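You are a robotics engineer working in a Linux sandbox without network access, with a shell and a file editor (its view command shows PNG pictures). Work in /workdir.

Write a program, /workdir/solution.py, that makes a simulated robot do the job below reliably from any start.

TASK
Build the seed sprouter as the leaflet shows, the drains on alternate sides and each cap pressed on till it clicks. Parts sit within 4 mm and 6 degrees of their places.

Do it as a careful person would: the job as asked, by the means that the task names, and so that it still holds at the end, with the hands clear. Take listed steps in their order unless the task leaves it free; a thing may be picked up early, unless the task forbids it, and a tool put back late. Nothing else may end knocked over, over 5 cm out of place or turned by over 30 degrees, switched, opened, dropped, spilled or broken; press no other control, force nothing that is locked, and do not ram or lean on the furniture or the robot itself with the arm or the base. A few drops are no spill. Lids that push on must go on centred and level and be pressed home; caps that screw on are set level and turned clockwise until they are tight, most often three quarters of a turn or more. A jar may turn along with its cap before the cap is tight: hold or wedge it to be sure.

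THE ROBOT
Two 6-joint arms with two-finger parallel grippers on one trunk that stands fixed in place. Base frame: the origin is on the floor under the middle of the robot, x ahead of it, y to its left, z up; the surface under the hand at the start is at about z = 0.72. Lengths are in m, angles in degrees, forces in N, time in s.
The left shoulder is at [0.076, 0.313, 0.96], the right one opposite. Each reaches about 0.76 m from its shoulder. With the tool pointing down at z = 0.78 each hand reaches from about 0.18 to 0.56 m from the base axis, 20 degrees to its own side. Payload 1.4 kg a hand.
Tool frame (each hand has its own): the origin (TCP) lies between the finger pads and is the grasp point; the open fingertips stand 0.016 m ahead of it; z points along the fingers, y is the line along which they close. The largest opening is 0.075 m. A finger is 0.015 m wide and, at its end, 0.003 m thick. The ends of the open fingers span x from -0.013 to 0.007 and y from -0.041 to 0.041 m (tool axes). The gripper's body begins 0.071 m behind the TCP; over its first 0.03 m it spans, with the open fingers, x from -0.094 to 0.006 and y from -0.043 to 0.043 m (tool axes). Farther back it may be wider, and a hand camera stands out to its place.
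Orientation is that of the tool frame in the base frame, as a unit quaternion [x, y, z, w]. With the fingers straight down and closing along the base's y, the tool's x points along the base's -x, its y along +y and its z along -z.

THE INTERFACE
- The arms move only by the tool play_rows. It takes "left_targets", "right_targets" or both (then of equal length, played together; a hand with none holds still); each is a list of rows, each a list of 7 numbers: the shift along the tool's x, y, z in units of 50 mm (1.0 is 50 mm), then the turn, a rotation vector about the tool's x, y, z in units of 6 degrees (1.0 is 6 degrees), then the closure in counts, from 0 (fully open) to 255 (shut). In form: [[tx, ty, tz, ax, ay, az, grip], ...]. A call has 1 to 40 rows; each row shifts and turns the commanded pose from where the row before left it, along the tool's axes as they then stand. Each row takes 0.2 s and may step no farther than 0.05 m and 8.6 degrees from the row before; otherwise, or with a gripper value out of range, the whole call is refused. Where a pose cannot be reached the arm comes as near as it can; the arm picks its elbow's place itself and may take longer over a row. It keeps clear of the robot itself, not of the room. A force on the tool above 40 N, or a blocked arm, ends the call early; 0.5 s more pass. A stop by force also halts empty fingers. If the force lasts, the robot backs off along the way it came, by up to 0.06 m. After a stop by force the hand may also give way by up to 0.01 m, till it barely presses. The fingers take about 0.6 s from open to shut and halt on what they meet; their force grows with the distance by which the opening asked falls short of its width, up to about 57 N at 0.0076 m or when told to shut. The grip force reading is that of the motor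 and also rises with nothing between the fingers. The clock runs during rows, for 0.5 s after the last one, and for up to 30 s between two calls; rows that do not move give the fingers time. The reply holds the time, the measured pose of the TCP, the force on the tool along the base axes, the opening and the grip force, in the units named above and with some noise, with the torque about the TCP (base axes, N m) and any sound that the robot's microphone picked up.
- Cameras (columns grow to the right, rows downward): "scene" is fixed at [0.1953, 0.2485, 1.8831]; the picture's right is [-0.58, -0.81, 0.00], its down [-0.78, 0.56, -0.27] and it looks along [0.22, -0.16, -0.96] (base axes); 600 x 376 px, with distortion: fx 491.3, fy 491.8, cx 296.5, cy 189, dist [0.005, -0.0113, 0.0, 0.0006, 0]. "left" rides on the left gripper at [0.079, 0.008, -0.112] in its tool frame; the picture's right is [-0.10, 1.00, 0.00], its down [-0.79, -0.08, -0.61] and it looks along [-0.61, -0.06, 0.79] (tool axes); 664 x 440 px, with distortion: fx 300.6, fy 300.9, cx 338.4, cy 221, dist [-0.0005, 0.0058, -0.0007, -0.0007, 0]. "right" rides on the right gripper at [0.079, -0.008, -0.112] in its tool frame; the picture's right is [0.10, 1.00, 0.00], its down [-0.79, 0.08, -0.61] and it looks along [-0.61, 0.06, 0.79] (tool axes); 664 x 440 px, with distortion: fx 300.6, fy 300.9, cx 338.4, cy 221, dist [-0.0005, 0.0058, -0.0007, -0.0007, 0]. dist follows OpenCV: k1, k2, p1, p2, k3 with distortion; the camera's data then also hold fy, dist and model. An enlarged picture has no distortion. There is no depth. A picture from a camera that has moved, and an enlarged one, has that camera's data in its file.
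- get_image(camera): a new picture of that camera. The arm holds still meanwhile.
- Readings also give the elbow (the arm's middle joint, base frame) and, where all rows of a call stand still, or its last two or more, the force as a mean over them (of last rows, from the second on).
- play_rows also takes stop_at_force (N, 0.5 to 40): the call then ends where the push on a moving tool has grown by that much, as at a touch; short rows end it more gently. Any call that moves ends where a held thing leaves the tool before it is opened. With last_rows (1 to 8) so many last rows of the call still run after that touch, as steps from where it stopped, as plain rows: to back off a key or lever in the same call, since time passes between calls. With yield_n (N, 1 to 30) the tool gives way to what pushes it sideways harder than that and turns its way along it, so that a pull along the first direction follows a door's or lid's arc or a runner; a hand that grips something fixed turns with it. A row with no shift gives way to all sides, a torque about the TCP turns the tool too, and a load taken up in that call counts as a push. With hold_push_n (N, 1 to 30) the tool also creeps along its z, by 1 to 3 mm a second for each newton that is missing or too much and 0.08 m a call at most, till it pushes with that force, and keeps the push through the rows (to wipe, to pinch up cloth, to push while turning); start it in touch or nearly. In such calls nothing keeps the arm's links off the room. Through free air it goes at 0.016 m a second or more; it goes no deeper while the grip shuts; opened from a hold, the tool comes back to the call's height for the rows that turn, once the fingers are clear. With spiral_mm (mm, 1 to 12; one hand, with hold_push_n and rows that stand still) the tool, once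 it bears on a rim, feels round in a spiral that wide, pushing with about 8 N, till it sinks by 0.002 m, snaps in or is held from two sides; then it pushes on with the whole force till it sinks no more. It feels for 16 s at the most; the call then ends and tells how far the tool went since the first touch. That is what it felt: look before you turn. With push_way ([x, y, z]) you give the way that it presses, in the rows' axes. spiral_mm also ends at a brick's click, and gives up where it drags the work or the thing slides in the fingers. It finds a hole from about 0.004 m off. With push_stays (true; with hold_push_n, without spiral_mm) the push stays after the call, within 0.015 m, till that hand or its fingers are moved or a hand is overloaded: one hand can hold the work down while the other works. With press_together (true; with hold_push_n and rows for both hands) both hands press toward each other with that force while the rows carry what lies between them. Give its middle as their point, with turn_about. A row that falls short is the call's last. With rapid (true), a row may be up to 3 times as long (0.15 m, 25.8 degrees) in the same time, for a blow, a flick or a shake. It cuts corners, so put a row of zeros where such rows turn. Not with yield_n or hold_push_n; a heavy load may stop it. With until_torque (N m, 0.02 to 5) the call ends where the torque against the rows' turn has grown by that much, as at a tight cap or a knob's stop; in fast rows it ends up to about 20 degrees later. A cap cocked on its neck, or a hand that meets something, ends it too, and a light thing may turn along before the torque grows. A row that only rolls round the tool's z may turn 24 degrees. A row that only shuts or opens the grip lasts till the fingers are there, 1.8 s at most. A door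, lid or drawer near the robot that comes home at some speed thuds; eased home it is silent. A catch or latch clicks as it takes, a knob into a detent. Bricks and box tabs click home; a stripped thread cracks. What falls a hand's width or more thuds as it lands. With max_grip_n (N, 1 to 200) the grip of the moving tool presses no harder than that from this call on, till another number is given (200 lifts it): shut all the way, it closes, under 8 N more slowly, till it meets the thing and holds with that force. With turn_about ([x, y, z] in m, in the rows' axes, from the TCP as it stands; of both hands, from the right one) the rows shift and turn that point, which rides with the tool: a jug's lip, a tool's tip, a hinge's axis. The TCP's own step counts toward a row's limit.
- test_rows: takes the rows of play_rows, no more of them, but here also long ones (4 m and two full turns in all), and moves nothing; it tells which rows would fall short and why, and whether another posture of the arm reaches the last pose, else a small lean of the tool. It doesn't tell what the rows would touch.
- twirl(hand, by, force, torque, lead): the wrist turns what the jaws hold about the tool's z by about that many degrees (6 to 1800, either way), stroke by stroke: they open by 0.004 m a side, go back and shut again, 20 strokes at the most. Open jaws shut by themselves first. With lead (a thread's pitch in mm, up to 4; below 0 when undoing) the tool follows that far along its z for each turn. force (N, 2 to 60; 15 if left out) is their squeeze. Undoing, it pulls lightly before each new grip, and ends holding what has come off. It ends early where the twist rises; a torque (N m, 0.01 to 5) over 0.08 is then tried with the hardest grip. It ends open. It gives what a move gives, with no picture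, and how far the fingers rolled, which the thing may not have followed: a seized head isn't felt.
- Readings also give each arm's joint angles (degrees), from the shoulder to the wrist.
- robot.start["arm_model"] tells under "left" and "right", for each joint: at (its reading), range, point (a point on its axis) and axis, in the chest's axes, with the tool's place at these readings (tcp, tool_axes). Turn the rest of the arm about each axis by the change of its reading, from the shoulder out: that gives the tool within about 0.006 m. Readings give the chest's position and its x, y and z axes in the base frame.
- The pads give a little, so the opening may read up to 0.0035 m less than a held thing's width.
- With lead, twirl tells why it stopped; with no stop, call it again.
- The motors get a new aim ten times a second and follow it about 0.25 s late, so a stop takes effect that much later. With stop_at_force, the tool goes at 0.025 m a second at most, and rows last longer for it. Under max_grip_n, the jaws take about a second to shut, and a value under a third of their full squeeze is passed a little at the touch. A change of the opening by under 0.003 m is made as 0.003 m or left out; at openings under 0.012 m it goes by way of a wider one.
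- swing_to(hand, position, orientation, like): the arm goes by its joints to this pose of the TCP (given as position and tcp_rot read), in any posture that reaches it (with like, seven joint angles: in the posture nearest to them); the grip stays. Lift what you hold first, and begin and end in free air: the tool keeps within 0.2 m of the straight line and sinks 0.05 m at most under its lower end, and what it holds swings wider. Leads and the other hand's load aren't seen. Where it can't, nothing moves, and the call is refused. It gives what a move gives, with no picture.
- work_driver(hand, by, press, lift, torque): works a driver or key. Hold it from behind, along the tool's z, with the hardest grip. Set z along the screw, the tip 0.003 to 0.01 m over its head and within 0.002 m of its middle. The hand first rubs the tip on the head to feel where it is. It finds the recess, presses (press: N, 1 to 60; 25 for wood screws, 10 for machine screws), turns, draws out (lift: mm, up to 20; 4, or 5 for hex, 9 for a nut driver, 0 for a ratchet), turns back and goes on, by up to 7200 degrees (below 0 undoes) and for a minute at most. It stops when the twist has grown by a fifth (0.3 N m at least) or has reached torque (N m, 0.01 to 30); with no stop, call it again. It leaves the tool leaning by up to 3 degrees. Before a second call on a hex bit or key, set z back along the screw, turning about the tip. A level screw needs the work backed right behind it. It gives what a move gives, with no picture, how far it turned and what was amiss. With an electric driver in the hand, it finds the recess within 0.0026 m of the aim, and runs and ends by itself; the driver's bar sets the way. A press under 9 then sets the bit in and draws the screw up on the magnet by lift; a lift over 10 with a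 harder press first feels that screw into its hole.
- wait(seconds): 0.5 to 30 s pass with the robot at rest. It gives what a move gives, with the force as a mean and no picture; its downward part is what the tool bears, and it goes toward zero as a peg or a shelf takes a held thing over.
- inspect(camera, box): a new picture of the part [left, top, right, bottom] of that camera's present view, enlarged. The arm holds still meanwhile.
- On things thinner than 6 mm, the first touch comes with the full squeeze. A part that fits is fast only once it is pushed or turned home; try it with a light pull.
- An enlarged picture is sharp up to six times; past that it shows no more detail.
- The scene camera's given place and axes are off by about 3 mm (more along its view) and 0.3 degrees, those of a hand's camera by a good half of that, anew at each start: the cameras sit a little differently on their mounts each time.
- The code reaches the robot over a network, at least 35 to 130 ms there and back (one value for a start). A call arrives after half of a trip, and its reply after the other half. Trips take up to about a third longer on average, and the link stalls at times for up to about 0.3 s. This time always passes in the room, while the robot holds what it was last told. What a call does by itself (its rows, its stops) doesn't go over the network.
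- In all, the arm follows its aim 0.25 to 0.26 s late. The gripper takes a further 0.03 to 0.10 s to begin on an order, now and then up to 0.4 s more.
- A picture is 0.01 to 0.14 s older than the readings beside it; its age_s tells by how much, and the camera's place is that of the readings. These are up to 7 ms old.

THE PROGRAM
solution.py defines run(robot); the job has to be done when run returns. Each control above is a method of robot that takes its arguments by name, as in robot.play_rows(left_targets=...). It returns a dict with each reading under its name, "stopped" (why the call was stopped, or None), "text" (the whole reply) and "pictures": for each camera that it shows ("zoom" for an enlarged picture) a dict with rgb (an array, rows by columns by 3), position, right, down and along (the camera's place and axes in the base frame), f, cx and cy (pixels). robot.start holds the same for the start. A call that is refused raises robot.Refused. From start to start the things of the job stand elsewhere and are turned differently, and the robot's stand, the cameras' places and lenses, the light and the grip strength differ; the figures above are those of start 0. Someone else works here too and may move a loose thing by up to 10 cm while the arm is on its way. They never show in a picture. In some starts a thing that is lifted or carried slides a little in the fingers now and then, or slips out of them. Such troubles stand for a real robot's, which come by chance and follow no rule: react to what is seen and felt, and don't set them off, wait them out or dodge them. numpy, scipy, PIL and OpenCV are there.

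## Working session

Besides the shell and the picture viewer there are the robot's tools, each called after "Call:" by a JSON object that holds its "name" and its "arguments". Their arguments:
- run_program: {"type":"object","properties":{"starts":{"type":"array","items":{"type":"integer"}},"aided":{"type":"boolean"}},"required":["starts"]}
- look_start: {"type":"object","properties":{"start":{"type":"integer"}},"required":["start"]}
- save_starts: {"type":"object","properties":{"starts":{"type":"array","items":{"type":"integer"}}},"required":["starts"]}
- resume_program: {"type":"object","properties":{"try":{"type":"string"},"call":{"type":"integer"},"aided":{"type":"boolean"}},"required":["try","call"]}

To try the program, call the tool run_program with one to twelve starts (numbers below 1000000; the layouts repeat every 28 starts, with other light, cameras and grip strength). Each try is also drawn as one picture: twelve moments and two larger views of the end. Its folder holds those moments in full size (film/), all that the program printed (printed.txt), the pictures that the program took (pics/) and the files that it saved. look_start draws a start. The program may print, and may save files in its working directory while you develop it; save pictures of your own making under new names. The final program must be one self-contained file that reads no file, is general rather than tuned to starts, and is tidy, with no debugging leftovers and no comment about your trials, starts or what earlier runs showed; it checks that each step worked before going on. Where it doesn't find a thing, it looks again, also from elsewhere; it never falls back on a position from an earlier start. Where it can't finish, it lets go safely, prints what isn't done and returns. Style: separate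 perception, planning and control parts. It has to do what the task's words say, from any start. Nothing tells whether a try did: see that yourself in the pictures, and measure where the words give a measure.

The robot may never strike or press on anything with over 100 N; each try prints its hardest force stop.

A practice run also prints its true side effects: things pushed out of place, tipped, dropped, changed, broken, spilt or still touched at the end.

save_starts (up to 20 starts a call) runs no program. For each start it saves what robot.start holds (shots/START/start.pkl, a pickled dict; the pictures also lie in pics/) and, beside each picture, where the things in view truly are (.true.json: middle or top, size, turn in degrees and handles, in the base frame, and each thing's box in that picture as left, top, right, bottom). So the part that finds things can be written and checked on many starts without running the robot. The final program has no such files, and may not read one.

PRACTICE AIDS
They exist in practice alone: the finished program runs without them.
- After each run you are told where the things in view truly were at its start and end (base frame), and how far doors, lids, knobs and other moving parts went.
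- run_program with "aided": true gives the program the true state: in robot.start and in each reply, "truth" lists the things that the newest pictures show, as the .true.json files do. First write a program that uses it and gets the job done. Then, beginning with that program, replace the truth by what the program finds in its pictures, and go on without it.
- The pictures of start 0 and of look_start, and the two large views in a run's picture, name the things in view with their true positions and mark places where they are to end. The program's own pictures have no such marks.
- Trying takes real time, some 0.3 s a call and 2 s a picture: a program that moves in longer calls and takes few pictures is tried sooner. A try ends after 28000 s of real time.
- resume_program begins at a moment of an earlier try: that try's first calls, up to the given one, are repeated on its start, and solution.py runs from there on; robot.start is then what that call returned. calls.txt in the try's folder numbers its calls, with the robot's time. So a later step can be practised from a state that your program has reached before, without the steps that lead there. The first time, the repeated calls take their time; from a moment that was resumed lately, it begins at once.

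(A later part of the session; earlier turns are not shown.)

View /workdir/tmp/a.png

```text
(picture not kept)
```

```bash
cd /workdir && cat dev/p1_geometry.py
```

```text
"""Builds the seed sprouter: dish, three seed trays, water tray, lid, dividers and caps.

The file has four parts. Geometry holds the parts' and the gripper's measures. Perception finds
the parts in pictures and fits their edges. Planning chooses grasps and paths. Control moves the
arms, checks each step and runs the job.
"""
import copy
import functools
import itertools
import math

import cv2
import numpy as np
from scipy.linalg import block_diag
from scipy.spatial import ConvexHull, cKDTree
from scipy.spatial.transform import Rotation

# ======================================================================================
# Geometry
# ======================================================================================

MM = 0.001
DEG = math.pi / 180
TABLE = 0.72
FAR = 80 * MM
HANDS = ("left", "right")
UP = np.array([0.0, 0.0, 1.0])


def rot(vector):
    return cv2.Rodrigues(np.array(vector, float))[0]


def rotvec(matrix):
    return Rotation.from_matrix(matrix).as_rotvec()


def rot_z(angle):
    c, s = math.cos(angle), math.sin(angle)
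    return np.array([[c, -s, 0.0], [s, c, 0.0], [0.0, 0.0, 1.0]])


def rot_y(angle):
    c, s = math.cos(angle), math.sin(angle)
    return np.array([[c, 0.0, s], [0.0, 1.0, 0.0], [-s, 0.0, c]])


def pose(turn=None, place=(0.0, 0.0, 0.0)):
    result = np.eye(4)
    if turn is not None:
        result[:3, :3] = turn
    result[:3, 3] = place
    return result


def inverse(frame):
    return pose(frame[:3, :3].T, -frame[:3, :3].T @ frame[:3, 3])


def apply(frame, points):
    """Points carried by a frame, or by each of an array of frames."""
    if frame.ndim == 2:
        return np.asarray(points, float) @ frame[:3, :3].T + frame[:3, 3]
    return points @ frame[:, :3, :3].transpose(0, 2, 1) + frame[:, None, :3, 3]


def shifted(frame, shift):
    result = frame.copy()
    result[..., :3, 3] += shift
    return result


def nudged(frame, step):
    """The frame after a step (shift, rotation vector) in base axes about its own origin."""
    return pose(rot(step[3:]) @ frame[:3, :3], frame[:3, 3] + step[:3])


def step_between(start, end):
    """The step for which nudged(start, step) is end."""
    return np.r_[end[:3, 3] - start[:3, 3], rotvec(end[:3, :3] @ start[:3, :3].T)]


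def upright(x, y, z, yaw=0.0):
    return pose(rot_z(yaw), (x, y, z))


def yaw_of(frame):
    return math.atan2(frame[1, 0] - frame[0, 1], frame[0, 0] + frame[1, 1])


def tilt_of(frame):
    return math.acos(min(1.0, max(-1.0, frame[2, 2])))


def toppled(frame):
    return tilt_of(frame) > 45 * DEG


def levelled(frame, z=None):
    return upright(frame[0, 3], frame[1, 3], frame[2, 3] if z is None else z, yaw_of(frame))


def rested(shape, turn, place):
    """The frame of a shape that is turned so, has its middle over the place and its lowest point at that height."""
    middle = turn @ shape.middle
    return pose(turn, np.array(place) - (middle[0], middle[1], (shape.corners @ turn[2]).min()))


def wrap(angle, period=2 * math.pi):
    return (angle + period / 2) % period - period / 2


def length(vector):
    return float(np.linalg.norm(vector))


def skew(v):
    return np.array([[0.0, -v[2], v[1]], [v[2], 0.0, -v[0]], [-v[1], v[0], 0.0]])


def tool_pose(place, heading, lean=0.0):
    """Fingers down, camera on the side opposite to the heading, tips leaning toward the heading."""
    return pose(rot_z(heading) @ rot_y(-lean) @ np.diag([-1.0, 1.0, -1.0]), place)


def spread(shift, turn):
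    """Covariance of a step from its standard deviations (one number or three for each half)."""
    return np.diag(np.r_[np.ones(3) * shift, np.ones(3) * turn] ** 2)


def lever(origin, point):
    """Turns a step of a body, taken about origin, into the same step taken about point."""
    result = np.eye(6)
    result[:3, 3:] = -skew(np.asarray(point) - origin)
    return result


def axes_of(frame):
    """Turns a step in the frame's axes into the same step in base axes."""
    return np.kron(np.eye(2), frame[:3, :3])


class Box:
    def __init__(self, low, high):
        self.low, self.high = np.array(low) * MM, np.array(high) * MM

    def crossing(self, points, ways):
        """Where along the rays they enter and leave the box."""
        ways = np.where(np.abs(ways) < 1e-9, 1e-9, ways)
        a, b = (self.low + 0.2 * MM - points) / ways, (self.high - 0.2 * MM - points) / ways
        return np.minimum(a, b).max(1), np.maximum(a, b).min(1)

    def distance(self, points):
        over = np.maximum(self.low - points, points - self.high)
        return np.linalg.norm(np.maximum(over, 0), axis=-1) + np.minimum(over.max(-1), 0)


class Cylinder:
    """Upright, with its axis at x = offset."""

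    def __init__(self, radius, bottom, top, offset=0.0):
        self.radius, self.bottom, self.top = radius * MM, bottom * MM, top * MM
        self.axis = np.array([offset * MM, 0.0])

    def crossing(self, points, ways):
        p, d = points[:, :2] - self.axis, ways[:, :2]
        a, b = (d * d).sum(1) + 1e-12, (p * d).sum(1)
        square = b * b - a * ((p * p).sum(1) - (self.radius - 0.2 * MM) ** 2)
        root = np.sqrt(np.maximum(square, 0))
        rise = np.where(np.abs(ways[:, 2]) < 1e-9, 1e-9, ways[:, 2])
        u, v = (self.bottom + 0.2 * MM - points[:, 2]) / rise, (self.top - 0.2 * MM - points[:, 2]) / rise
        return np.maximum((-b - root) / a, np.minimum(u, v)), np.minimum((-b + root) / a, np.maximum(u, v))

    def distance(self, points):
        out = np.linalg.norm(points[..., :2] - self.axis, axis=-1) - self.radius
        over = np.maximum(self.bottom - points[..., 2], points[..., 2] - self.top)
        return np.hypot(np.maximum(out, 0), np.maximum(over, 0)) + np.minimum(np.maximum(out, over), 0)


MAIN, MINOR, RING = 0, 1, 2


class Shape:
    """A part's solids and the edges that show in pictures. Measures in mm, origin under its middle.

    The period is the turn after which the part looks the same again; 0 for a round part.
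    """

    def __init__(self, name, colour, size, solids, period=360):
        self.name, self.colour, self.solids = name, colour, solids
        self.period = period * DEG
        self.size = np.array(size) * MM
        self.middle = np.array([0.0, 0.0, self.size[2] / 2])
        self.corners = np.array(list(itertools.product((-0.5, 0.5), (-0.5, 0.5), (0, 1)))) * self.size
        self.points, self.tangents, self.kinds = np.zeros((0, 3)), np.zeros((0, 3)), np.zeros(0, int)
        self.outlines = []

    def add(self, points, tangents, kind):
        self.points = np.vstack([self.points, points * MM])
        self.tangents = np.vstack([self.tangents, tangents])
        self.kinds = np.r_[self.kinds, np.broadcast_to(kind, len(points))]

    def line(self, start, end, count, kind=MAIN):
        start, way = np.array(start, float), np.subtract(end, start)
        share = (np.arange(count)[:, None] + 0.5) / count
        self.add(start + share * way, np.tile(way / length(way), (count, 1)), kind)

    def rectangle(self, half_x, half_y, z, count, kind=MAIN):
        for sign in (-1, 1):
            self.line((sign * half_x, 2 - half_y, z), (sign * half_x, half_y - 2, z), count, kind)
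            self.line((2 - half_x, sign * half_y, z), (half_x - 2, sign * half_y, z), count, kind)

    def circle(self, radius, z, count, kind=MAIN, offset=0.0, within=np.inf):
        angle = np.arange(count) * 2 * math.pi / count
        points = np.c_[offset + radius * np.cos(angle), radius * np.sin(angle), np.full(count, z)]
        keep = np.abs(points[:, :2]).max(1) < within
        self.add(points[keep], np.c_[-np.sin(angle), np.cos(angle), 0 * angle][keep], kind)

    def edges(self, eye):
        """Points, tangents and kinds of the edges, with the round sides' outlines as seen from eye."""
        points, tangents, kinds = [self.points], [self.tangents], [self.kinds]
        for side, count, kind in self.outlines:
            way = eye[:2] - side.axis
            if length(way) > 1.5 * side.radius:
                heights = np.linspace(side.bottom + MM, side.top - MM, count)
                for sign in (-1, 1):
                    angle = math.atan2(way[1], way[0]) + sign * math.acos(side.radius / length(way))
                    foot = side.axis + side.radius * np.array([math.cos(angle), math.sin(angle)])
                    points.append(np.c_[np.tile(foot, (count, 1)), heights])
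                    tangents.append(np.tile(UP, (count, 1)))
                    kinds.append(np.full(count, kind))
        return np.vstack(points), np.vstack(tangents), np.concatenate(kinds)

    def hides(self, points, eye, behind=False):
        """Which points (in the part's frame) the part hides from the eye, or with behind also backs."""
        hidden = np.zeros(len(points), bool)
        for solid in self.solids:
            enter, leave = solid.crossing(points, eye - points)
            hidden |= np.minimum(leave, 1.0) > np.maximum(enter, -10.0 * behind) + 1e-6
        return hidden

    def distance(self, points):
        return np.min([solid.distance(points) for solid in self.solids], axis=0)


OUTER, INNER, FOOT, FLOOR, RIM, DRAIN = 65.0, 62.0, 7.0, 11.0, 42.0, 33.0
HOLDER_SLOTS = (-40, 0, 40)


def walls(bottom, top):
    """Four walls that stop short of the rounded corners."""
    half = OUTER - 1.8
    return [box for low, high in ((-OUTER, -INNER), (INNER, OUTER))
            for box in (Box((low, -half, bottom + 0.5), (high, half, top)), Box((-half, low, bottom + 0.5), (half, high, top)))]


def add_rim(shape, bottom, top):
    shape.rectangle(OUTER - 0.1, OUTER - 0.1, top - 0.1, 22)
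    shape.rectangle(INNER, INNER, top - 0.1, 22)
    shape.rectangle(OUTER - 0.1, OUTER - 0.1, bottom + 0.5, 12, MINOR)
    for x, y in itertools.product((0.9 - OUTER, OUTER - 0.9), repeat=2):
        shape.line((x, y, bottom + 3), (x, y, top - 3), 5, MINOR)


def tray_shape(name, colour, ribs):
    solids = walls(FOOT, RIM) + [Box((-INNER, -INNER, FOOT + 0.5), (INNER, INNER, FLOOR)), Cylinder(5, FLOOR, 22, DRAIN)]
    if ribs:
        solids += [Box((-6, 54, FLOOR), (6, INNER, 32)), Box((-6, -INNER, FLOOR), (6, -54, 32))]
    shape = Shape(name, colour, (130, 130, RIM), solids)
    add_rim(shape, FOOT, RIM)
    shape.circle(3.0, 23.5, 12, MINOR, DRAIN)
    for ring in range(11):
        shape.circle(11.7 + 7.31 * ring, FLOOR + 0.5, 24 + 4 * ring, RING, DRAIN, within=58)
    return shape


def dish_shape():
    shape = Shape("drip dish", "white", (130, 130, 46), walls(0, 46) + [Box((-INNER, -INNER, 0.5), (INNER, INNER, 3))], 90)
    add_rim(shape, 0, 46)
    shape.rectangle(INNER, INNER, 3, 8, MINOR)
    return shape


def lid_shape():
    knob, nipple = Cylinder(16, FLOOR, 29.5), Cylinder(7, 30, 39)
    shape = Shape("lid", "white", (130, 130, 40), [Box((-OUTER, -OUTER, FOOT + 0.4), (OUTER, OUTER, FLOOR)), knob, nipple], 90)
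    shape.rectangle(OUTER - 0.1, OUTER - 0.1, FLOOR - 0.1, 26)
    shape.rectangle(OUTER - 0.1, OUTER - 0.1, FOOT + 0.4, 16, MINOR)
    shape.circle(16, FLOOR, 32, MINOR)
    shape.circle(16, 29.5, 32, MINOR)
    shape.circle(7, 39, 16, MINOR)
    shape.outlines = [(knob, 8, MINOR), (nipple, 4, MINOR)]
    return shape


def cap_shape(name, colour, radius, height, bore):
    side = Cylinder(radius, 0, height - 1.5)
    shape = Shape(name, colour, (2 * radius, 2 * radius, height), [side, Cylinder(radius - 1.5, 0, height)], 0)
    shape.circle(radius, 0, 48)
    shape.circle(radius - 1.5, height, 36)
    shape.circle(bore, 0, 24, MINOR)
    shape.outlines = [(side, 12, MAIN)]
    return shape


def divider_shape():
    shape = Shape("divider", "white", (3, 122, 22), [Box((-1.5, -61, 0.3), (1.5, 61, 21.8))], 180)
    for sign in (-1, 1):
        shape.line((sign * 1.5, -59, 21.8), (sign * 1.5, 59, 21.8), 44)
        shape.line((sign * 1.5, -59, 0.3), (sign * 1.5, 59, 0.3), 28, MINOR)
        for z in (0, 22):
            shape.line((-0.6, sign * 61, z), (0.6, sign * 61, z), 3, MINOR)
        for x in (-1.5, 1.5):
            shape.line((x, sign * 61, 2), (x, sign * 61, 20), 8, MINOR)
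    return shape


def flat_divider_shape():
    """A divider that lies on its face."""
    shape = Shape("fallen divider", "white", (22, 122, 3), [Box((-11, -61, 0), (11, 61, 3))], 180)
    for sign, (z, kind) in itertools.product((-1, 1), ((3, MAIN), (0, MINOR))):
        shape.line((sign * 11, -60, z), (sign * 11, 60, z), 30, kind)
        shape.line((-10, sign * 61, z), (10, sign * 61, z), 12, kind)
    return shape


@functools.lru_cache(maxsize=None)
def holder_shape(slots):
    """The wooden holder with dividers standing in these slots."""
    solids = [Box((-58, -45, 0), (58, 45, 8))]
    solids += [Box((x - 6, y - 6, 8), (x + 6, y + 6, 17)) for x in HOLDER_SLOTS for y in (-36, 36)]
    solids += [Box((x - 1.5, -61, 8.3), (x + 1.5, 61, 29.8)) for x in slots]
    shape = Shape("divider holder", "wood", (116, 122, 30), solids, period=180)
    shape.slots = slots
    shape.rectangle(58, 45, 8, 24)
    shape.rectangle(58, 45, 0, 16, MINOR)
    for x in slots:
        shape.add(DIVIDER.points / MM + (x, 0, 8), DIVIDER.tangents, DIVIDER.kinds)
    return shape


SEED_TRAY = tray_shape("seed tray", "green", ribs=True)
WATER_TRAY = tray_shape("water tray", "blue", ribs=False)
DISH, LID, DIVIDER, FLAT_DIVIDER = dish_shape(), lid_shape(), divider_shape(), flat_divider_shape()
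# A divider's frame in that of the flat one, for either long edge as its top.
ON_EDGE = [pose(rot_y(sign * 90 * DEG), (-sign * 11 * MM, 0, 1.5 * MM)) for sign in (-1, 1)]
SIPHON_CAP, VENT_CAP = cap_shape("siphon cap", "red", 9.5, 20, 5.7), cap_shape("vent cap", "yellow", 14, 16, 7.6)
HOLDERS = [holder_shape(slots) for count in range(4) for slots in itertools.combinations(HOLDER_SLOTS, count)]
TRAYS, CAPS, DIVIDERS = (SEED_TRAY, WATER_TRAY), (SIPHON_CAP, VENT_CAP), (DIVIDER, FLAT_DIVIDER)
TOWER = Shape("finished sprouter", None, (130, 130, 206), [Box((-OUTER, -OUTER, 0), (OUTER, OUTER, 190)), Cylinder(16, 0, 206)])
STAND = Shape("stand", None, (360, 900, 1400), [Box((-100, -440, 785), (168, 440, 862)), Cylinder(45, 0, 1400, -30)])


def kind_of(shape):
    """The shape by which the kit lists a part."""
    return DIVIDER if shape in DIVIDERS else shape


def gaps(points, bodies, table=True):
    """Each point's distance from the nearest body or the table, up to FAR."""
    flat = points.reshape(-1, 3)
    result, low, high = np.minimum(flat[:, 2] - TABLE + FAR * (not table), FAR), flat.min(0), flat.max(0)
    for shape, frame in bodies:
        corners = apply(frame, shape.corners)
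        if np.all(corners.max(0) > low - FAR) and np.all(corners.min(0) < high + FAR):
            local = apply(inverse(frame), flat)
            near = (np.abs(local - shape.middle) < shape.size / 2 + FAR).all(1)
            if near.any():
                result[near] = np.minimum(result[near], shape.distance(local[near]))
    return result.reshape(points.shape[:-1])


# A finger's sections in the tool frame: z, the least and the greatest x, and its thickness (mm).
FINGER = ((16, -4, 6, 3), (0, -13, 6.5, 6), (-30, -33, 7, 17), (-48, -58, 7, 24), (-60, -92, 7, 29), (-71, -94, 7, 29))
# The gripper's body as boxes (mm) with their frames in the tool frame: slide, motor, stalk and camera.
BODY = (((-94, -48, -101), (8, 48, -66), pose()), ((-76, -32, -200), (-12, 32, -101), pose()),
        ((-12, -20, -136), (80, 20, -107), pose()),
        ((-13, -21, -26), (13, 21, 0), pose(rot_y(-37.6 * DEG), (0.079, 0, -0.112))))
WIDEST = 75 * MM
PADS = np.array([0, 0, 8]) * MM
FINGERTIPS = np.array(list(itertools.product((-4, 6), (-3, 3), (16,)))) * MM


def gripper_hulls(opening):
    """The fingers and the body as corner points of convex pieces in the tool frame."""
    hulls = []
    for sign in (-1, 1):
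        for sections in zip(FINGER, FINGER[1:]):
            hulls.append(np.array([(x * MM, sign * (opening / 2 + y * MM), z * MM)
                                   for z, low, high, thick in sections for x in (low, high) for y in (0, thick)]))
    return hulls + [apply(frame, np.array(list(itertools.product(*zip(low, high)))) * MM) for low, high, frame in BODY]


def gripper_body(tool, opening):
    """The gripper as a shape with its frame, so that the other hand can be kept clear of it."""
    frame = pose(rot_y(math.pi), (0, 0, FINGER[0][0] * MM))
    hulls = [apply(inverse(frame), hull) / MM for hull in gripper_hulls(opening)]
    return Shape("gripper", None, (200, 100, 220), [Box(hull.min(0), hull.max(0)) for hull in hulls]), tool @ frame


def skin(corners, spacing, faces):
    """Points on the edges, or on the faces too, of one of the gripper's pieces."""
    block = corners.reshape(2, 2, 2, 3)
    counts = [2 + int(np.linalg.norm(np.diff(block, axis=axis), axis=-1).max() / spacing) for axis in range(3)]
    shares = np.array(list(itertools.product(*(np.linspace(0, 1, count) for count in counts))))
    shares = shares[(shares % 1 == 0).sum(1) >= (1 if faces else 2)]
    return np.einsum("na,nb,nc,abcd->nd", *(np.c_[1 - share, share] for share in shares.T), block)


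@functools.lru_cache(maxsize=None)
def gripper_cloud(opening):
    """Points that cover the gripper in the tool frame, and the room that each needs round it."""
    hulls = gripper_hulls(opening)
    pieces = [(skin(hull, 3.5 * MM if hull[:, 2].min() > -35 * MM else 10 * MM, False), 0.0) for hull in hulls[:-len(BODY)]]
    pieces += [(skin(hull, 18 * MM, True), 3 * MM) for hull in hulls[-len(BODY):]]
    return np.vstack([points for points, _ in pieces]), np.concatenate([np.full(len(points), room) for points, room in pieces])


class Arm:
    """An arm's kinematics. Its joints: swing, shoulder, elbow and wrist pitch, side tilt, and roll.

    The methods take one pose or posture, or arrays of them.
    """

    SHOULDER, UPPER, FORE, WRIST = 0.02, 0.264, 0.2523, 0.0737
    TOOL = np.array([0.044, 0.0, 0.1666])
    LOW = np.array([-100, -85, 20.5, -74, -88, -118]) * DEG
    HIGH = np.array([100, 115, 158, 101.8, 88, 118]) * DEG
    STIFFNESS = np.array([170.0, 400.0, 380.0, 11.0, 13.0, 13.0])

    def __init__(self, hand):
        self.side = 1 if hand == "left" else -1
        self.base = np.array([0.06, 0.3 * self.side, 0.96])

    def solve(self, tools):
        """The joints for tool poses. Out of reach, the elbow's bend comes out below zero."""
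        turn = tools[..., :3, :3]
        wrist = tools[..., :3, 3] - turn @ self.TOOL - self.base
        swing = np.arctan2(wrist[..., 1], wrist[..., 0])
        c, s = np.cos(swing)[..., None], np.sin(swing)[..., None]
        ahead, across = c * turn[..., 0, :] + s * turn[..., 1, :], c * turn[..., 1, :] - s * turn[..., 0, :]
        pitch = np.arctan2(ahead[..., 2], turn[..., 2, 2]) % (2 * math.pi)
        out = np.hypot(wrist[..., 0], wrist[..., 1]) - self.SHOULDER - self.WRIST * np.sin(pitch)
        up = wrist[..., 2] - self.WRIST * np.cos(pitch)
        cosine = (out ** 2 + up ** 2 - self.UPPER ** 2 - self.FORE ** 2) / (2 * self.UPPER * self.FORE)
        elbow = np.arccos(np.clip(cosine, -1, 1))
        shoulder = np.arctan2(out, up) - np.arctan2(self.FORE * np.sin(elbow), self.UPPER + self.FORE * np.cos(elbow))
        return np.stack([swing, shoulder, elbow - np.maximum(cosine - 1, 0), pitch - shoulder - elbow,
                         -np.arcsin(np.clip(across[..., 2], -1, 1)), np.arctan2(across[..., 0], across[..., 1])], -1)

    def slack(self, joints):
        """How far the joint nearest to its limit is from it."""
        return np.minimum(joints - self.LOW, self.HIGH - joints).min(-1)

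    def chain(self, joints):
        """The tool's pose, and a point and the direction of each joint's axis."""
        swing, side, roll = joints[..., 0], joints[..., 4, None], joints[..., 5, None]
        outward = np.stack([np.cos(swing), np.sin(swing), 0 * swing], -1)
        normal = np.cross(UP, outward)
        pitches = np.cumsum(joints[..., 1:4], -1)[..., None]
        links = np.sin(pitches) * outward[..., None, :] + np.cos(pitches) * UP
        points = [self.base + 0 * outward, self.base + self.SHOULDER * outward]
        for index, size in enumerate((self.UPPER, self.FORE, self.WRIST)):
            points.append(points[-1] + size * links[..., index, :])
        hinge = np.cross(normal, links[..., 2, :])
        along = np.cos(side) * links[..., 2, :] - np.sin(side) * normal
        x = np.cos(roll) * hinge + np.sin(roll) * np.cross(along, hinge)
        tools = np.zeros(joints.shape[:-1] + (4, 4))
        tools[..., :3, :3] = np.stack([x, np.cross(along, x), along], -1)
        tools[..., :3, 3] = points[-1] + tools[..., :3, :3] @ self.TOOL
        tools[..., 3, 3] = 1
        return tools, np.stack(points + points[-1:], -2), np.stack([UP + 0 * outward, normal, normal, normal, hinge, along], -2)

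    def jacobian(self, joints):
        """The tool's step for a small turn of each joint."""
        tool, points, axes = self.chain(joints)
        return np.vstack([np.cross(axes, tool[:3, 3] - points).T, axes.T])

    def straining(self, tool, force):
        """The aim that makes the soft joints put this force on what holds the tool at this pose."""
        joints = self.solve(tool)
        return self.chain(joints + force @ self.jacobian(joints)[:3] / self.STIFFNESS)[0]

    def balls(self, joints):
        """Centres of balls of LINK_RADIUS that cover the links. The forearm sets off from a crook over the elbow."""
        _, points, axes = self.chain(joints)
        shoulder, elbow, knuckle, wrist = (points[..., index, :] for index in range(1, 5))
        crook = elbow + 0.25 * np.cross(knuckle - elbow, axes[..., 2, :])
        centres = [shoulder, (shoulder + 2 * elbow) / 3, elbow] + [crook + share * (knuckle - crook) for share in np.linspace(0, 1, 6)]
        return np.stack(centres + [wrist, wrist - 0.06 * axes[..., 4, :]], -2)


def link_hulls(balls):
    """An arm's links as corner points of convex pieces."""
    ways = 0.8 * LINK_RADIUS * np.vstack([np.eye(3), -np.eye(3)])
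    return [np.vstack([a + ways, b + ways]) for a, b in zip(balls, balls[1:])]


def other_hand(hand):
    return HANDS[1 - HANDS.index(hand)]


LINK_RADIUS = 0.045
ARMS = {hand: Arm(hand) for hand in HANDS}
```

```bash
cd /workdir && sed -n 1,75p dev/p2_fit.py && python3 -c "import cv2; print(cv2.__version__, hasattr(cv2,'SIFT_create'))" && cat dev/dbg.py | head -60
```

```text
# ======================================================================================
# Perception
# ======================================================================================


# Each colour's range of hue (degrees), saturation and value.
COLOURS = {"red": ((-22, 14), (0.45, 1), (0.2, 1)), "yellow": ((36, 64), (0.5, 1), (0.4, 1)),
           "wood": ((16, 46), (0.33, 0.9), (0.12, 0.85)), "green": ((72, 150), (0.35, 1), (0.1, 1)),
           "blue": ((190, 230), (0.4, 1), (0.15, 1)), "white": ((-30, 330), (0, 0.22), (0.35, 1))}


def to_hsv(rgb):
    hsv = cv2.cvtColor(np.clip(rgb, 0, 1).astype(np.float32), cv2.COLOR_RGB2HSV)
    hsv[..., 0] = (hsv[..., 0] + 30) % 360 - 30
    return hsv


def resemblance(tones, colour):
    """From 0 to 1: how well these tones pass for the colour, in shade or sheen too."""
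    if colour == "wood":
        return np.maximum(resemblance(tones, "yellow"), resemblance(tones, "white"))
    hue, saturation, value = np.moveaxis(to_hsv(tones ** 2), -1, 0)
    if colour == "white":
        return np.clip((0.5 - saturation) / 0.15, 0, 1) * np.clip((value - 0.12) / 0.1, 0, 1)
    low, high = COLOURS[colour][0]
    return np.clip((saturation - 0.12) / 0.13, 0, 1) * (hue > low - 20) * (hue < high + 15)


class Picture:
    """A camera's view: its lens, the best guess of its true pose, its pixels, and what the grippers hide."""

    def __init__(self, data, camera):
        self.camera = camera
        self.rgb = np.asarray(data["rgb"])
        self.height, self.width = self.rgb.shape[:2]
        u, _, v = np.linalg.svd(np.column_stack([data["right"], data["down"], data["along"]]))
        self.read_pose = pose(u @ v, data["position"])
        self.pose = self.read_pose
        self.focal = np.array([data["f"], data.get("fy", data["f"])], float)
        self.centre = np.array([data["cx"], data["cy"]], float) - 0.5
        self.lens = np.array(data.get("dist", np.zeros(5)), float)
        self.tones = cv2.GaussianBlur(np.sqrt(self.rgb.astype(np.float32) / 255), (0, 0), 0.6)
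        self.hidden = np.zeros((self.height, self.width), np.uint8)

    def moved(self, frame):
        """The same lens at another pose, to foresee what it would show."""
        view = copy.copy(self)
        view.pose, view.hidden = frame, np.zeros_like(self.hidden)
        return view

    @property
    def eye(self):
        return self.pose[:3, 3]

    def project(self, points):
        local = apply(inverse(self.pose), points)
        depth = np.maximum(local[..., 2], 5 * MM)
        x, y = local[..., 0] / depth, local[..., 1] / depth
        k1, k2, p1, p2, k3 = self.lens
        r = np.minimum(x * x + y * y, 3.0)
        gain = 1 + r * (k1 + r * (k2 + r * k3))
        return np.stack([x * gain + p2 * r + 2 * (p1 * x * y + p2 * x * x) * (r < 3),
                         y * gain + p1 * r + 2 * (p2 * x * y + p1 * y * y) * (r < 3)], -1) * self.focal + self.centre

    def rays(self, pixels):
        plain = (np.asarray(pixels, float).reshape(-1, 1, 2) - self.centre) / self.focal
        plain = cv2.undistortPoints(plain, np.eye(3), self.lens).reshape(-1, 2)
        ways = np.c_[plain, np.ones(len(plain))] @ self.pose[:3, :3].T
        return ways / np.linalg.norm(ways, axis=1)[:, None]

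    def on_level(self, pixels, z):
        ways = self.rays(pixels)
        return self.eye + ways * ((z - self.eye[2]) / np.minimum(ways[:, 2], -0.02))[:, None]

    def shows(self, pixels, border=3):
4.12.0 True
import glob, json, pickle, sys, os, time
def load(run,n):
    f=glob.glob(f'/workdir/runs/{run}/pics/{n:03d}_*.png')[0]
    d=json.load(open(f[:-4]+'.json')); d['rgb']=cv2.imread(f)[:,:,::-1].copy()
    return Picture(d,f.split('_')[-1][:-4])
def overlay(pic,items,scale=1.5,others=(),mask=True):
    im=pic.rgb[:,:,::-1].copy()
    if mask:
        e=cv2.morphologyEx(pic.hidden,cv2.MORPH_GRADIENT,np.ones((2,2),np.uint8))>0; im[e]=(255,255,0)
    im=cv2.resize(im,None,fx=scale,fy=scale,interpolation=cv2.INTER_CUBIC)
    for shape,T in items:
        P,_,K=visible_edges(pic,shape,T,others)
        for u,k in zip(pic.project(P),K):
            cv2.circle(im,tuple(np.round(((u+0.5)*scale-0.5)*16).astype(int).tolist()),14,[(255,0,255),(255,60,0),(0,0,160)][k],-1,cv2.LINE_AA,4)
    return im
def fmt(step): return '[%s] mm [%s] deg'%(' '.join('%5.1f'%x for x in step[:3]/MM),' '.join('%5.2f'%x for x in step[3:]/DEG))
def truth_pose(t):
    return upright(t['centre'][0],t['centre'][1],t['foot_top_z'][0],t['yaw']*DEG)
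SHAPES={'green seed tray':SEED_TRAY,'blue water tray':WATER_TRAY,'white drip dish':DISH,'sprouter lid':LID,'red siphon cap':SIPHON_CAP,'yellow vent cap':VENT_CAP,'white tray divider':DIVIDER,'divider holder':holder_shape(HOLDER_SLOTS)}
sys.path.insert(0,'/workdir')
from tools import montage
def scatter(panels,cols=3,size=(380,300),path='/workdir/tmp/a.png'):
    ims=[]
    for title,series in panels:
        im=np.full((size[1],size[0],3),255,np.uint8); allp=np.vstack([np.c_[x,y] for x,y in series]); lo,hi=allp.min(0),allp.max(0); hi=np.maximum(hi,lo+1e-9)
        f=lambda p:tuple(int(v) for v in (20+(p[0]-lo[0])/(hi[0]-lo[0])*(size[0]-40),size[1]-20-(p[1]-lo[1])/(hi[1]-lo[1])*(size[1]-50)))
        cv2.line(im,f((lo[0],0)),f((hi[0],0)),(200,200,200)); cv2.line(im,f((0,lo[1])),f((0,hi[1])),(200,200,200))
        for k,(x,y) in enumerate(series):
            for p in zip(x,y): cv2.circle(im,f(p),2,[(200,0,0),(0,0,220),(0,150,0),(0,150,200),(150,0,150),(0,0,0)][k%6],-1)
        cv2.putText(im,'%s x %.3g..%.3g y %.3g..%.3g'%(title,lo[0],hi[0],lo[1],hi[1]),(4,14),0,0.42,(0,0,0),1); ims.append(im)
    montage(ims,path,cols)
```

```bash
cd /workdir && cat dev/p3_find.py; sed -n 75,250p dev/p2_fit.py
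```

```text
TABLE_LOW, TABLE_HIGH = np.array([0.13, -0.62]), np.array([0.93, 0.80])


def colour_masks(picture):
    """Where each colour shows, once the camera's cast is taken out."""
    rgb = cv2.GaussianBlur(picture.rgb.astype(np.float32) / 255, (0, 0), 0.6)
    grey = rgb[(rgb.min(2) > 0.72 * rgb.max(2)) & (rgb.min(2) > 0.3)]
    if len(grey) > 2000:
        cast = np.median(grey, axis=0)
        rgb = rgb * (cast.mean() / cast)
    hsv = to_hsv(rgb)
    return {name: cv2.inRange(hsv, *np.array(ranges, float).T) // 255 for name, ranges in COLOURS.items()}


class TopView:
    """A picture laid out on a level plane, with the direction and strength of its edges."""

    CELL = 2.5 * MM

    def __init__(self, picture, z):
        self.z = z
        grid = np.stack(np.meshgrid(*(np.arange(a, b, self.CELL) for a, b in zip(TABLE_LOW, TABLE_HIGH)), [z]), -1)[:, :, 0]
        self.pixels = picture.project(grid)
        ahead = (grid - picture.eye) @ picture.pose[:3, 2] > 30 * MM
        self.shown = (picture.shows(self.pixels.reshape(-1, 2)).reshape(ahead.shape) & ahead).astype(np.uint8)
        self.shown = cv2.erode(self.shown, np.ones((3, 3), np.uint8)).astype(np.float32)
        top = cv2.GaussianBlur(sample(picture.tones, self.pixels), (0, 0), 0.5)
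        dx, dy = (cv2.Sobel(top, cv2.CV_32F, a, 1 - a, scale=1 / 8) for a in (1, 0))
        xx, yy, xy = (dx * dx).sum(2), (dy * dy).sum(2), (dx * dy).sum(2)
        self.doubled = np.dstack([xx - yy, 2 * xy]) * (self.shown / (xx + yy + 0.012 ** 2))[..., None]

    def rectangles(self, half_x, half_y, count):
        """The best places for a rectangle of this size: (score, frame), best first."""
        height, width = self.shown.shape
        best, best_yaw = np.zeros((height, width), np.float32), np.zeros((height, width), np.float32)
        for yaw in np.arange(0, 90 if half_x == half_y else 180, 6) * DEG:
            score = self._score(yaw, half_x, half_y)
            best_yaw[score > best] = yaw
            best = np.maximum(best, score)
        best = cv2.GaussianBlur(best, (0, 0), 1.0)
        found = []
        for _ in range(count):
            _, score, _, (column, row) = cv2.minMaxLoc(best)
            found.append((score, upright(*(TABLE_LOW + self.CELL * np.array([column, row])), TABLE, best_yaw[row, column])))
            cv2.circle(best, (column, row), int(20 * MM / self.CELL), 0, -1)
        return found

    def _score(self, yaw, half_x, half_y):
        height, width = self.shown.shape
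        size = int(math.hypot(height, width))
        warp = cv2.getRotationMatrix2D((width / 2, height / 2), yaw / DEG, 1)
        warp[:, 2] += ((size - width) / 2, (size - height) / 2)
        aligned = self.doubled @ np.array([math.cos(2 * yaw), math.sin(2 * yaw)], np.float32)
        aligned, shown = (cv2.warpAffine(image, warp, (size, size)) for image in (aligned, self.shown))
        sides = []
        for sign, axis, across, along in ((1, 1, half_x, half_y), (-1, 0, half_y, half_x)):
            window = (1, int(1.8 * along / self.CELL))[::sign]
            share = cv2.blur(shown, window)
            line = (cv2.blur(np.maximum(sign * aligned, 0) ** 3, window) + 0.06) / (share + 0.2) * 1.2
            line = cv2.dilate(line, np.ones((1, 5)[::sign], np.uint8))
            sides += [np.roll(line, way * round(across / self.CELL), axis) for way in (-1, 1)]
        return cv2.warpAffine(np.prod(sides, axis=0) ** 0.25, warp, (width, height), flags=cv2.WARP_INVERSE_MAP)

    def share(self, mask, frame, half_x, half_y):
        """The share of a rectangle's shown area that the mask covers."""
        steps = np.linspace(-1, 1, 12)
        points = apply(frame, np.stack(np.meshgrid(steps * half_x, steps * half_y, [0.0]), -1).reshape(-1, 3))
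        cells = ((points[:, :2] - TABLE_LOW) / self.CELL)[None]
        shown = sample(self.shown, cells)
        return float((sample(mask, sample(self.pixels, cells)) * shown).sum() / (shown.sum() + 20))


def mishap_turns(shape):
    """The ways other than level in which a fallen part may come to rest: a cap topples, the rest get propped up."""
    if shape in CAPS:
        return [rot_y(math.pi)] + [rot_z(yaw * DEG) @ rot_y(90 * DEG) for yaw in range(0, 360, 30)]
    if shape is FLAT_DIVIDER:
        return [rot((tilt * DEG, 0, 0)) for tilt in (-9, 9, -18, 18)] + [rot_y(tilt * DEG) for tilt in (-22, 22, -45, 45)]
    return [rot(rot_z(way * DEG)[:, 1] * 11 * DEG) for way in range(0, 360, 180 if shape is DIVIDER else 60)]


class Sighting:
    """A hint that a part rests on a level: the pixel of a point on its axis, that point's height in the part, and its yaw."""

    def __init__(self, shape, pixel, level, height, yaw=0.0, score=0.0):
        self.shape, self.pixel, self.level, self.height, self.yaw, self.score = shape, pixel, level, height, yaw, score

    def frame(self, picture, turn=np.eye(3)):
        """Where the part is, if it rests turned like this."""
        turn = rot_z(self.yaw) @ turn
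        mark = turn[:, 2] * self.height
        return pose(turn, picture.on_level(self.pixel, self.level + mark[2] - (self.shape.corners @ turn[2]).min())[0] - mark)


# The level rectangles that parts are known by: height, half sizes (mm), least share of the part's colour, and the parts.
OUTLINES = ((44, 64, 64, 0.5, (DISH, *TRAYS)), (9, 65, 65, 0.5, (LID,)), (3, 11, 61, 0.5, (FLAT_DIVIDER,)), (8, 58, 45, 0.25, HOLDERS))


def rectangle_sightings(picture, masks, shapes, levels):
    """Where the larger parts may rest: the lowest first, and of these the clearest."""
    sightings = []
    for (z, half_x, half_y, least, group), level in itertools.product(OUTLINES, levels):
        if shapes.intersection(group):
            view = TopView(picture, level + z * MM)
            for (score, frame), shape in itertools.product(view.rectangles(half_x * MM, half_y * MM, 12), shapes.intersection(group)):
                if score > 0.42 and view.share(masks[shape.colour], frame, 0.65 * half_x * MM, 0.65 * half_y * MM) > least:
                    sightings.append(Sighting(shape, picture.project((*frame[:2, 3], view.z)), level, z * MM, yaw_of(frame), score))
    return sorted(sightings, key=lambda sighting: (sighting.level, -sighting.score))


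def cap_sightings(picture, masks, shapes, levels):
    """Spots of a cap's colour and size."""
    sightings = []
    for shape in shapes.intersection(CAPS):
        _, _, stats, centres = cv2.connectedComponentsWithStats(masks[shape.colour] & (1 - picture.hidden))
        for (area, pixel), level in itertools.product(zip(stats[1:, cv2.CC_STAT_AREA], centres[1:]), levels):
            place = picture.on_level(pixel, level + shape.middle[2])[0]
            way = place - picture.eye
            slant = way @ picture.pose[:3, 2] / length(way)
            expected = shape.size[0] * shape.size[2] * 1.15 * (picture.focal[0] / length(way)) ** 2 / slant ** 3
            if 0.45 < area / expected < 1.7 and np.all((place[:2] > TABLE_LOW) & (place[:2] < TABLE_HIGH)):
                sightings.append(Sighting(shape, pixel, level, shape.middle[2]))
    return sightings


def fit_drain(picture, shape, frame, others):
    """Of a tray's four quarter turns, the fit whose rings round the drain show best; or None if that is unclear."""
    fits = sorted((fit_edges(picture, shape, frame @ pose(rot_z(turn * 90 * DEG)), spread(MM, 0.5 * DEG), others)
                   for turn in range(4)), key=lambda fit: -fit.rings)
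    return fits[0] if fits[0].rings > 1.4 * fits[1].rings else None


def streak_sightings(picture, masks, trays):
    """White streaks within the trays that have these frames: dividers that may have fallen in."""
    steps, sightings = np.arange(-60, 61, 2) * MM, []
    for frame in trays:
        grid = apply(frame, np.stack(np.meshgrid(steps, steps, [22 * MM]), -1)[:, :, 0])
        white = sample(masks["white"] & (1 - picture.hidden), picture.project(grid))
        _, labels, stats, _ = cv2.connectedComponentsWithStats(white)
        for label in 1 + np.flatnonzero(stats[1:, cv2.CC_STAT_AREA] > 150):
            middle = grid[labels == label].mean(0)
            way = np.linalg.svd(grid[labels == label] - middle, full_matrices=False)[2][0]
            sightings.append(Sighting(FLAT_DIVIDER, picture.project(middle), frame[2, 3] + FLOOR * MM, 3 * MM, math.atan2(-way[0], way[1])))
    return sightings


def stands_out(picture, frame, others):
    """Whether a flat divider at this frame faces the camera and is whiter than what lies round it, on each side that shows."""
    steps, sight = [], picture.eye - frame[:3, 3]
    for way, run in ((1, 0, 0), (0, 54, 0)), ((-1, 0, 0), (0, 54, 0)), ((0, 1, 0), (7, 0, 0)), ((0, -1, 0), (7, 0, 0)):
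        edge = way * FLAT_DIVIDER.size / 2 + np.linspace(-MM, MM, 12)[:, None] * run
        points = apply(frame, np.vstack([edge + (out * np.array(way) + z * UP) * MM for out, z in ((-3, 3), (3, 3), (3, 0))]))
        pixels = picture.project(points)
        shown = (picture.shows(pixels) & ~hidden_by(others, points + 3 * MM * UP, picture.eye)).reshape(3, -1).all(0)
        white = sample(picture.tones, pixels[None])[0].min(1).reshape(3, -1)
        steps.append(np.percentile((white[0] - white[1:].min(0))[shown], 30) if shown.sum() > 3 else None)
    return sight @ frame[:3, 2] > 0.4 * length(sight) and None not in steps[:2] and all(step is None or step > 0.03 for step in steps)


def convincing(picture, shape, fit, others, fallen):
    """Whether a fit in an enlarged picture shows that the part is there."""
    if shape is FLAT_DIVIDER:
        return fit.seen >= 50 and fit.main > 0.62 and stands_out(picture, fit.frame, others)
    return fit.seen >= 30 and fit.main > 0.66 + 0.08 * fallen and (shape in CAPS or fit.minor > 0.45)
    def shows(self, pixels, border=3):
        column, row = np.round(np.clip(pixels, -1, 1e4)).astype(int).T
        inside = (column >= border) & (column < self.width - border) & (row >= border) & (row < self.height - border)
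        return inside & (self.hidden[np.clip(row, 0, self.height - 1), np.clip(column, 0, self.width - 1)] == 0)

    def hide(self, hulls, margin):
        """Marks convex bodies (corner points in the base frame), grown by the margin, as hiding."""
        for corners in hulls:
            depth = apply(inverse(self.pose), corners)[:, 2]
            if depth.min() > 15 * MM:
                outline = cv2.convexHull(np.clip(self.project(corners), -5000, 5000).round().astype(np.int32))
                cv2.fillConvexPoly(self.hidden, outline, 1)
                cv2.polylines(self.hidden, [outline], True, 1, max(1, int(2 * margin * self.focal[0] / depth.mean())))


def sample(image, pixels):
    pixels = pixels.astype(np.float32)
    return cv2.remap(image, pixels[..., 0], pixels[..., 1], cv2.INTER_LINEAR, borderMode=cv2.BORDER_REPLICATE)


def hidden_by(bodies, points, eye):
    """Which of the points these bodies hide from the eye."""
    hidden = np.zeros(len(points), bool)
    for shape, frame in bodies:
        back = inverse(frame)
        hidden |= shape.hides(apply(back, points), apply(back, eye))
    return hidden


def visible_edges(picture, shape, frame, others=()):
    """The part's edge points (base frame) that should show, with their tangents and kinds."""
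    eye = apply(inverse(frame), picture.eye)
    points, tangents, kinds = shape.edges(eye)
    keep = ~shape.hides(points, eye)
    points = apply(frame, points)
    keep &= ~hidden_by(others, points, picture.eye)
    keep &= picture.shows(picture.project(points)) & ((points - picture.eye) @ picture.pose[:3, 2] > 20 * MM)
    return points[keep], tangents[keep] @ frame[:3, :3].T, kinds[keep]


class EdgeEvidence:
    """For each visible edge point of a part: the picture's edges across it, and how a step moves it."""

    CANDIDATES = 5

    def __init__(self, picture, shape, frame, doubt, others):
        points, tangents, self.kinds = visible_edges(picture, shape, frame, others)
        self.count = len(points)
        if not self.count:
            return
        pixels = picture.project(points)
        along = picture.project(points + 0.1 * MM * tangents) - pixels
        along /= np.linalg.norm(along, axis=1)[:, None] + 1e-12
        across = np.c_[-along[:, 1], along[:, 0]]
        slope = np.stack([((picture.project(points + 0.01 * MM * axis) - pixels) * across).sum(1) / (0.01 * MM)
                          for axis in np.eye(3)], 1)
        self.jacobian = np.c_[slope, np.cross(points - frame[:3, 3], slope)]
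        sway = np.sqrt(np.einsum("ni,ij,nj->n", self.jacobian, doubt, self.jacobian))
        per_mm = float(np.median(np.linalg.norm(slope, axis=1))) * MM
        self.grain = max(1.0, per_mm / 3.5)
        self.reach = float(np.clip(2.5 * np.percentile(sway, 80), 4, 45 * self.grain))
        self.jacobian /= self.grain
        self.worth = np.where(self.kinds == MAIN, 1.0, 0.6)
        back, aside = inverse(frame), slope / np.linalg.norm(slope, axis=1)[:, None] * 0.8 * MM
        covered = [shape.hides(apply(back, points + way * aside), apply(back, picture.eye), behind=True) for way in (-1, 1)]
        self._find_candidates(picture, pixels, along, across, per_mm, covered, shape.colour)

    def _find_candidates(self, picture, pixels, along, across, per_mm, covered, colour):
        gap = int(round(2 * self.grain))
        width = max(3, int(round(2.2 * per_mm)))
        pad = max(gap, width)
        offsets = np.arange(-int(2 * self.reach) - pad, int(2 * self.reach) + pad + 1) * 0.5
        line = pixels[:, None] + across[:, None] * offsets[None, :, None]
        profile = np.mean([sample(picture.tones, line + along[:, None] * a) for a in (-3, -1.5, 0, 1.5, 3)], axis=0)
        size = len(offsets)

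        def part(shift):
            return profile[:, pad + shift:size - pad + shift]

        response = np.linalg.norm(part(gap) - part(-gap), axis=2)
        groove = np.minimum(part(width).sum(2), part(-width).sum(2)) - part(0).sum(2)
        smooth = (part(width) + part(-width)).sum(2) / 2 - part(0).sum(2)
        ring = self.kinds == RING
        response[ring] = np.maximum(smooth, 0)[ring]
        peaks = np.zeros_like(response)
        peaks[:, 1:-1] = response[:, 1:-1] * ((response[:, 1:-1] > response[:, :-2]) & (response[:, 1:-1] >= response[:, 2:]))
        peaks[ring] *= (groove > 0.3 * smooth)[ring]
        coloured = resemblance(profile, colour)
        tint = np.maximum(covered[0][:, None] * coloured[:, :-2 * pad], covered[1][:, None] * coloured[:, 2 * pad:])
        tint = np.where((covered[0] | covered[1])[:, None], 0.4 + 0.6 * tint, 1.0).astype(np.float32)
        best = np.clip(np.argsort(-peaks * tint, axis=1)[:, :self.CANDIDATES], 1, peaks.shape[1] - 2)
        rows = np.arange(len(peaks))[:, None]
        before, at, after = response[rows, best - 1], response[rows, best], response[rows, best + 1]
        fine = np.clip(0.5 * (before - after) / np.minimum(before - 2 * at + after, -1e-9), -0.5, 0.5)
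        self.offsets = offsets[pad + best] + 0.5 * fine
        strength = peaks[rows, best] ** 2
        found = pixels[:, None] + across[:, None] * self.offsets[..., None]
        shown = picture.shows(found.reshape(-1, 2), 1).reshape(best.shape)
        self.weights = strength / (strength + 0.016 ** 2) * tint[rows, best] * shown
        self.offsets = (self.offsets / self.grain).astype(np.float32)

    def likeness(self, steps, width, stride=1):
        """For each step, edge point and candidate: how well they agree."""
        moved = (steps @ self.jacobian[::stride].T).astype(np.float32)
        miss = self.offsets[None, ::stride] - moved[:, :, None]
        return self.weights[::stride] * np.exp(-0.5 * np.minimum((miss / width) ** 2, 40))

    def gain(self, steps, width, stride):
        return 0.25 * stride * np.log(self.likeness(steps, width, stride).max(2) + 0.25) @ self.worth[::stride]

    def normal_equations(self, steps, width):
        like = self.likeness(steps, width)
        share = like / (like.sum(2, keepdims=True) + 0.15) * (self.worth / (4 * max(width, 0.7) ** 2))[:, None]
        return (self.jacobian.T * share.sum(2)[:, None]) @ self.jacobian, (share * self.offsets).sum(2) @ self.jacobian


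class Fit:
    """A fitted pose, what the picture tells of it, and the share of each kind of edge that was found.

    Information and pull are the two sides of the normal equations for the step from the guess.
    """

    def __init__(self, guess, frame, information, pull, kinds, support):
        self.guess, self.frame, self.information, self.pull = guess, frame, information, pull
        self.seen = int((kinds == MAIN).sum())
        shown = np.array([(kinds == kind).sum() > 5 for kind in (MAIN, MINOR, RING)])
        shares = [float(support[kinds == kind].mean()) if shown[kind] else 0.0 for kind in (MAIN, MINOR, RING)]
        self.main, self.minor, self.rings = shares
        self.score = float(np.average(shares, weights=shown * (2, 1, 1) + 1e-9))


def fit_edges(picture, shape, guess, doubt, others=()):
    """Fits the part's pose to the edges in the picture. Doubt is the covariance of the guess."""
    belief = np.linalg.inv(doubt)
    frame, search = guess, doubt
    result = Fit(guess, guess, np.zeros((6, 6)), np.zeros(6), np.zeros(0), np.zeros(0))
    for turn in range(3):
        evidence = EdgeEvidence(picture, shape, frame, search, others)
        if evidence.count < 12:
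            break
        home, reach = step_between(frame, guess), evidence.reach / evidence.grain

        def merit(steps, width, stride=1):
            away = steps - home
            return evidence.gain(steps, width, stride) - 0.5 * np.einsum("ki,ij,kj->k", away, belief, away)

        steps, widths = np.zeros((1, 6)), (1.2, 0.8, 0.6, 0.6)
        if turn == 0 and reach > 4.5:
            draws = np.random.default_rng(0).standard_normal((1500, 6)) * np.linspace(0.2, 1.1, 1500)[:, None]
            draws = draws @ np.linalg.cholesky(search).T
            coarse = max(1.5, reach / 7)
            ranked = np.argsort(-merit(draws, coarse, max(1, evidence.count // 130)))
            steps, widths = np.vstack([steps, draws[ranked[:15]]]), np.geomspace(coarse, 0.6, 12)
        for width in widths:
            information, pull = evidence.normal_equations(steps, width)
            steps = np.linalg.solve(information + belief, (pull + belief @ home)[..., None])[..., 0]
        best = int(np.argmax(merit(steps, 0.8)))
        frame = nudged(frame, steps[best])
        result = Fit(guess, frame, information[best], (information[best] + belief) @ step_between(guess, frame),
                     evidence.kinds, evidence.likeness(steps[best:best + 1], 1.0)[0].max(1))
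        search = np.linalg.inv(information[best] + belief)
    return result


def fit_widely(picture, shape, guess, doubt, others):
    """Like fit_edges, but splits a doubt that is too wide for one search along its widest direction.

    A divider's long edges fit anywhere along its length, so that its ends need a finer search.
    """
    variances, ways = np.linalg.eigh(doubt[:3, :3])
    if variances[-1] < ((7 if shape in DIVIDERS else 20) * MM) ** 2:
        return fit_edges(picture, shape, guess, doubt, others)
    widest = doubt[:, :3] @ ways[:, -1] / math.sqrt(variances[-1])
    fits = [fit_edges(picture, shape, nudged(guess, share * widest), doubt - 0.85 * np.outer(widest, widest), others)
            for share in np.linspace(-2.1, 2.1, 7)]
    return max(fits, key=lambda fit: fit.score * min(fit.seen, 80, 0.8 * max(each.seen for each in fits)))
```

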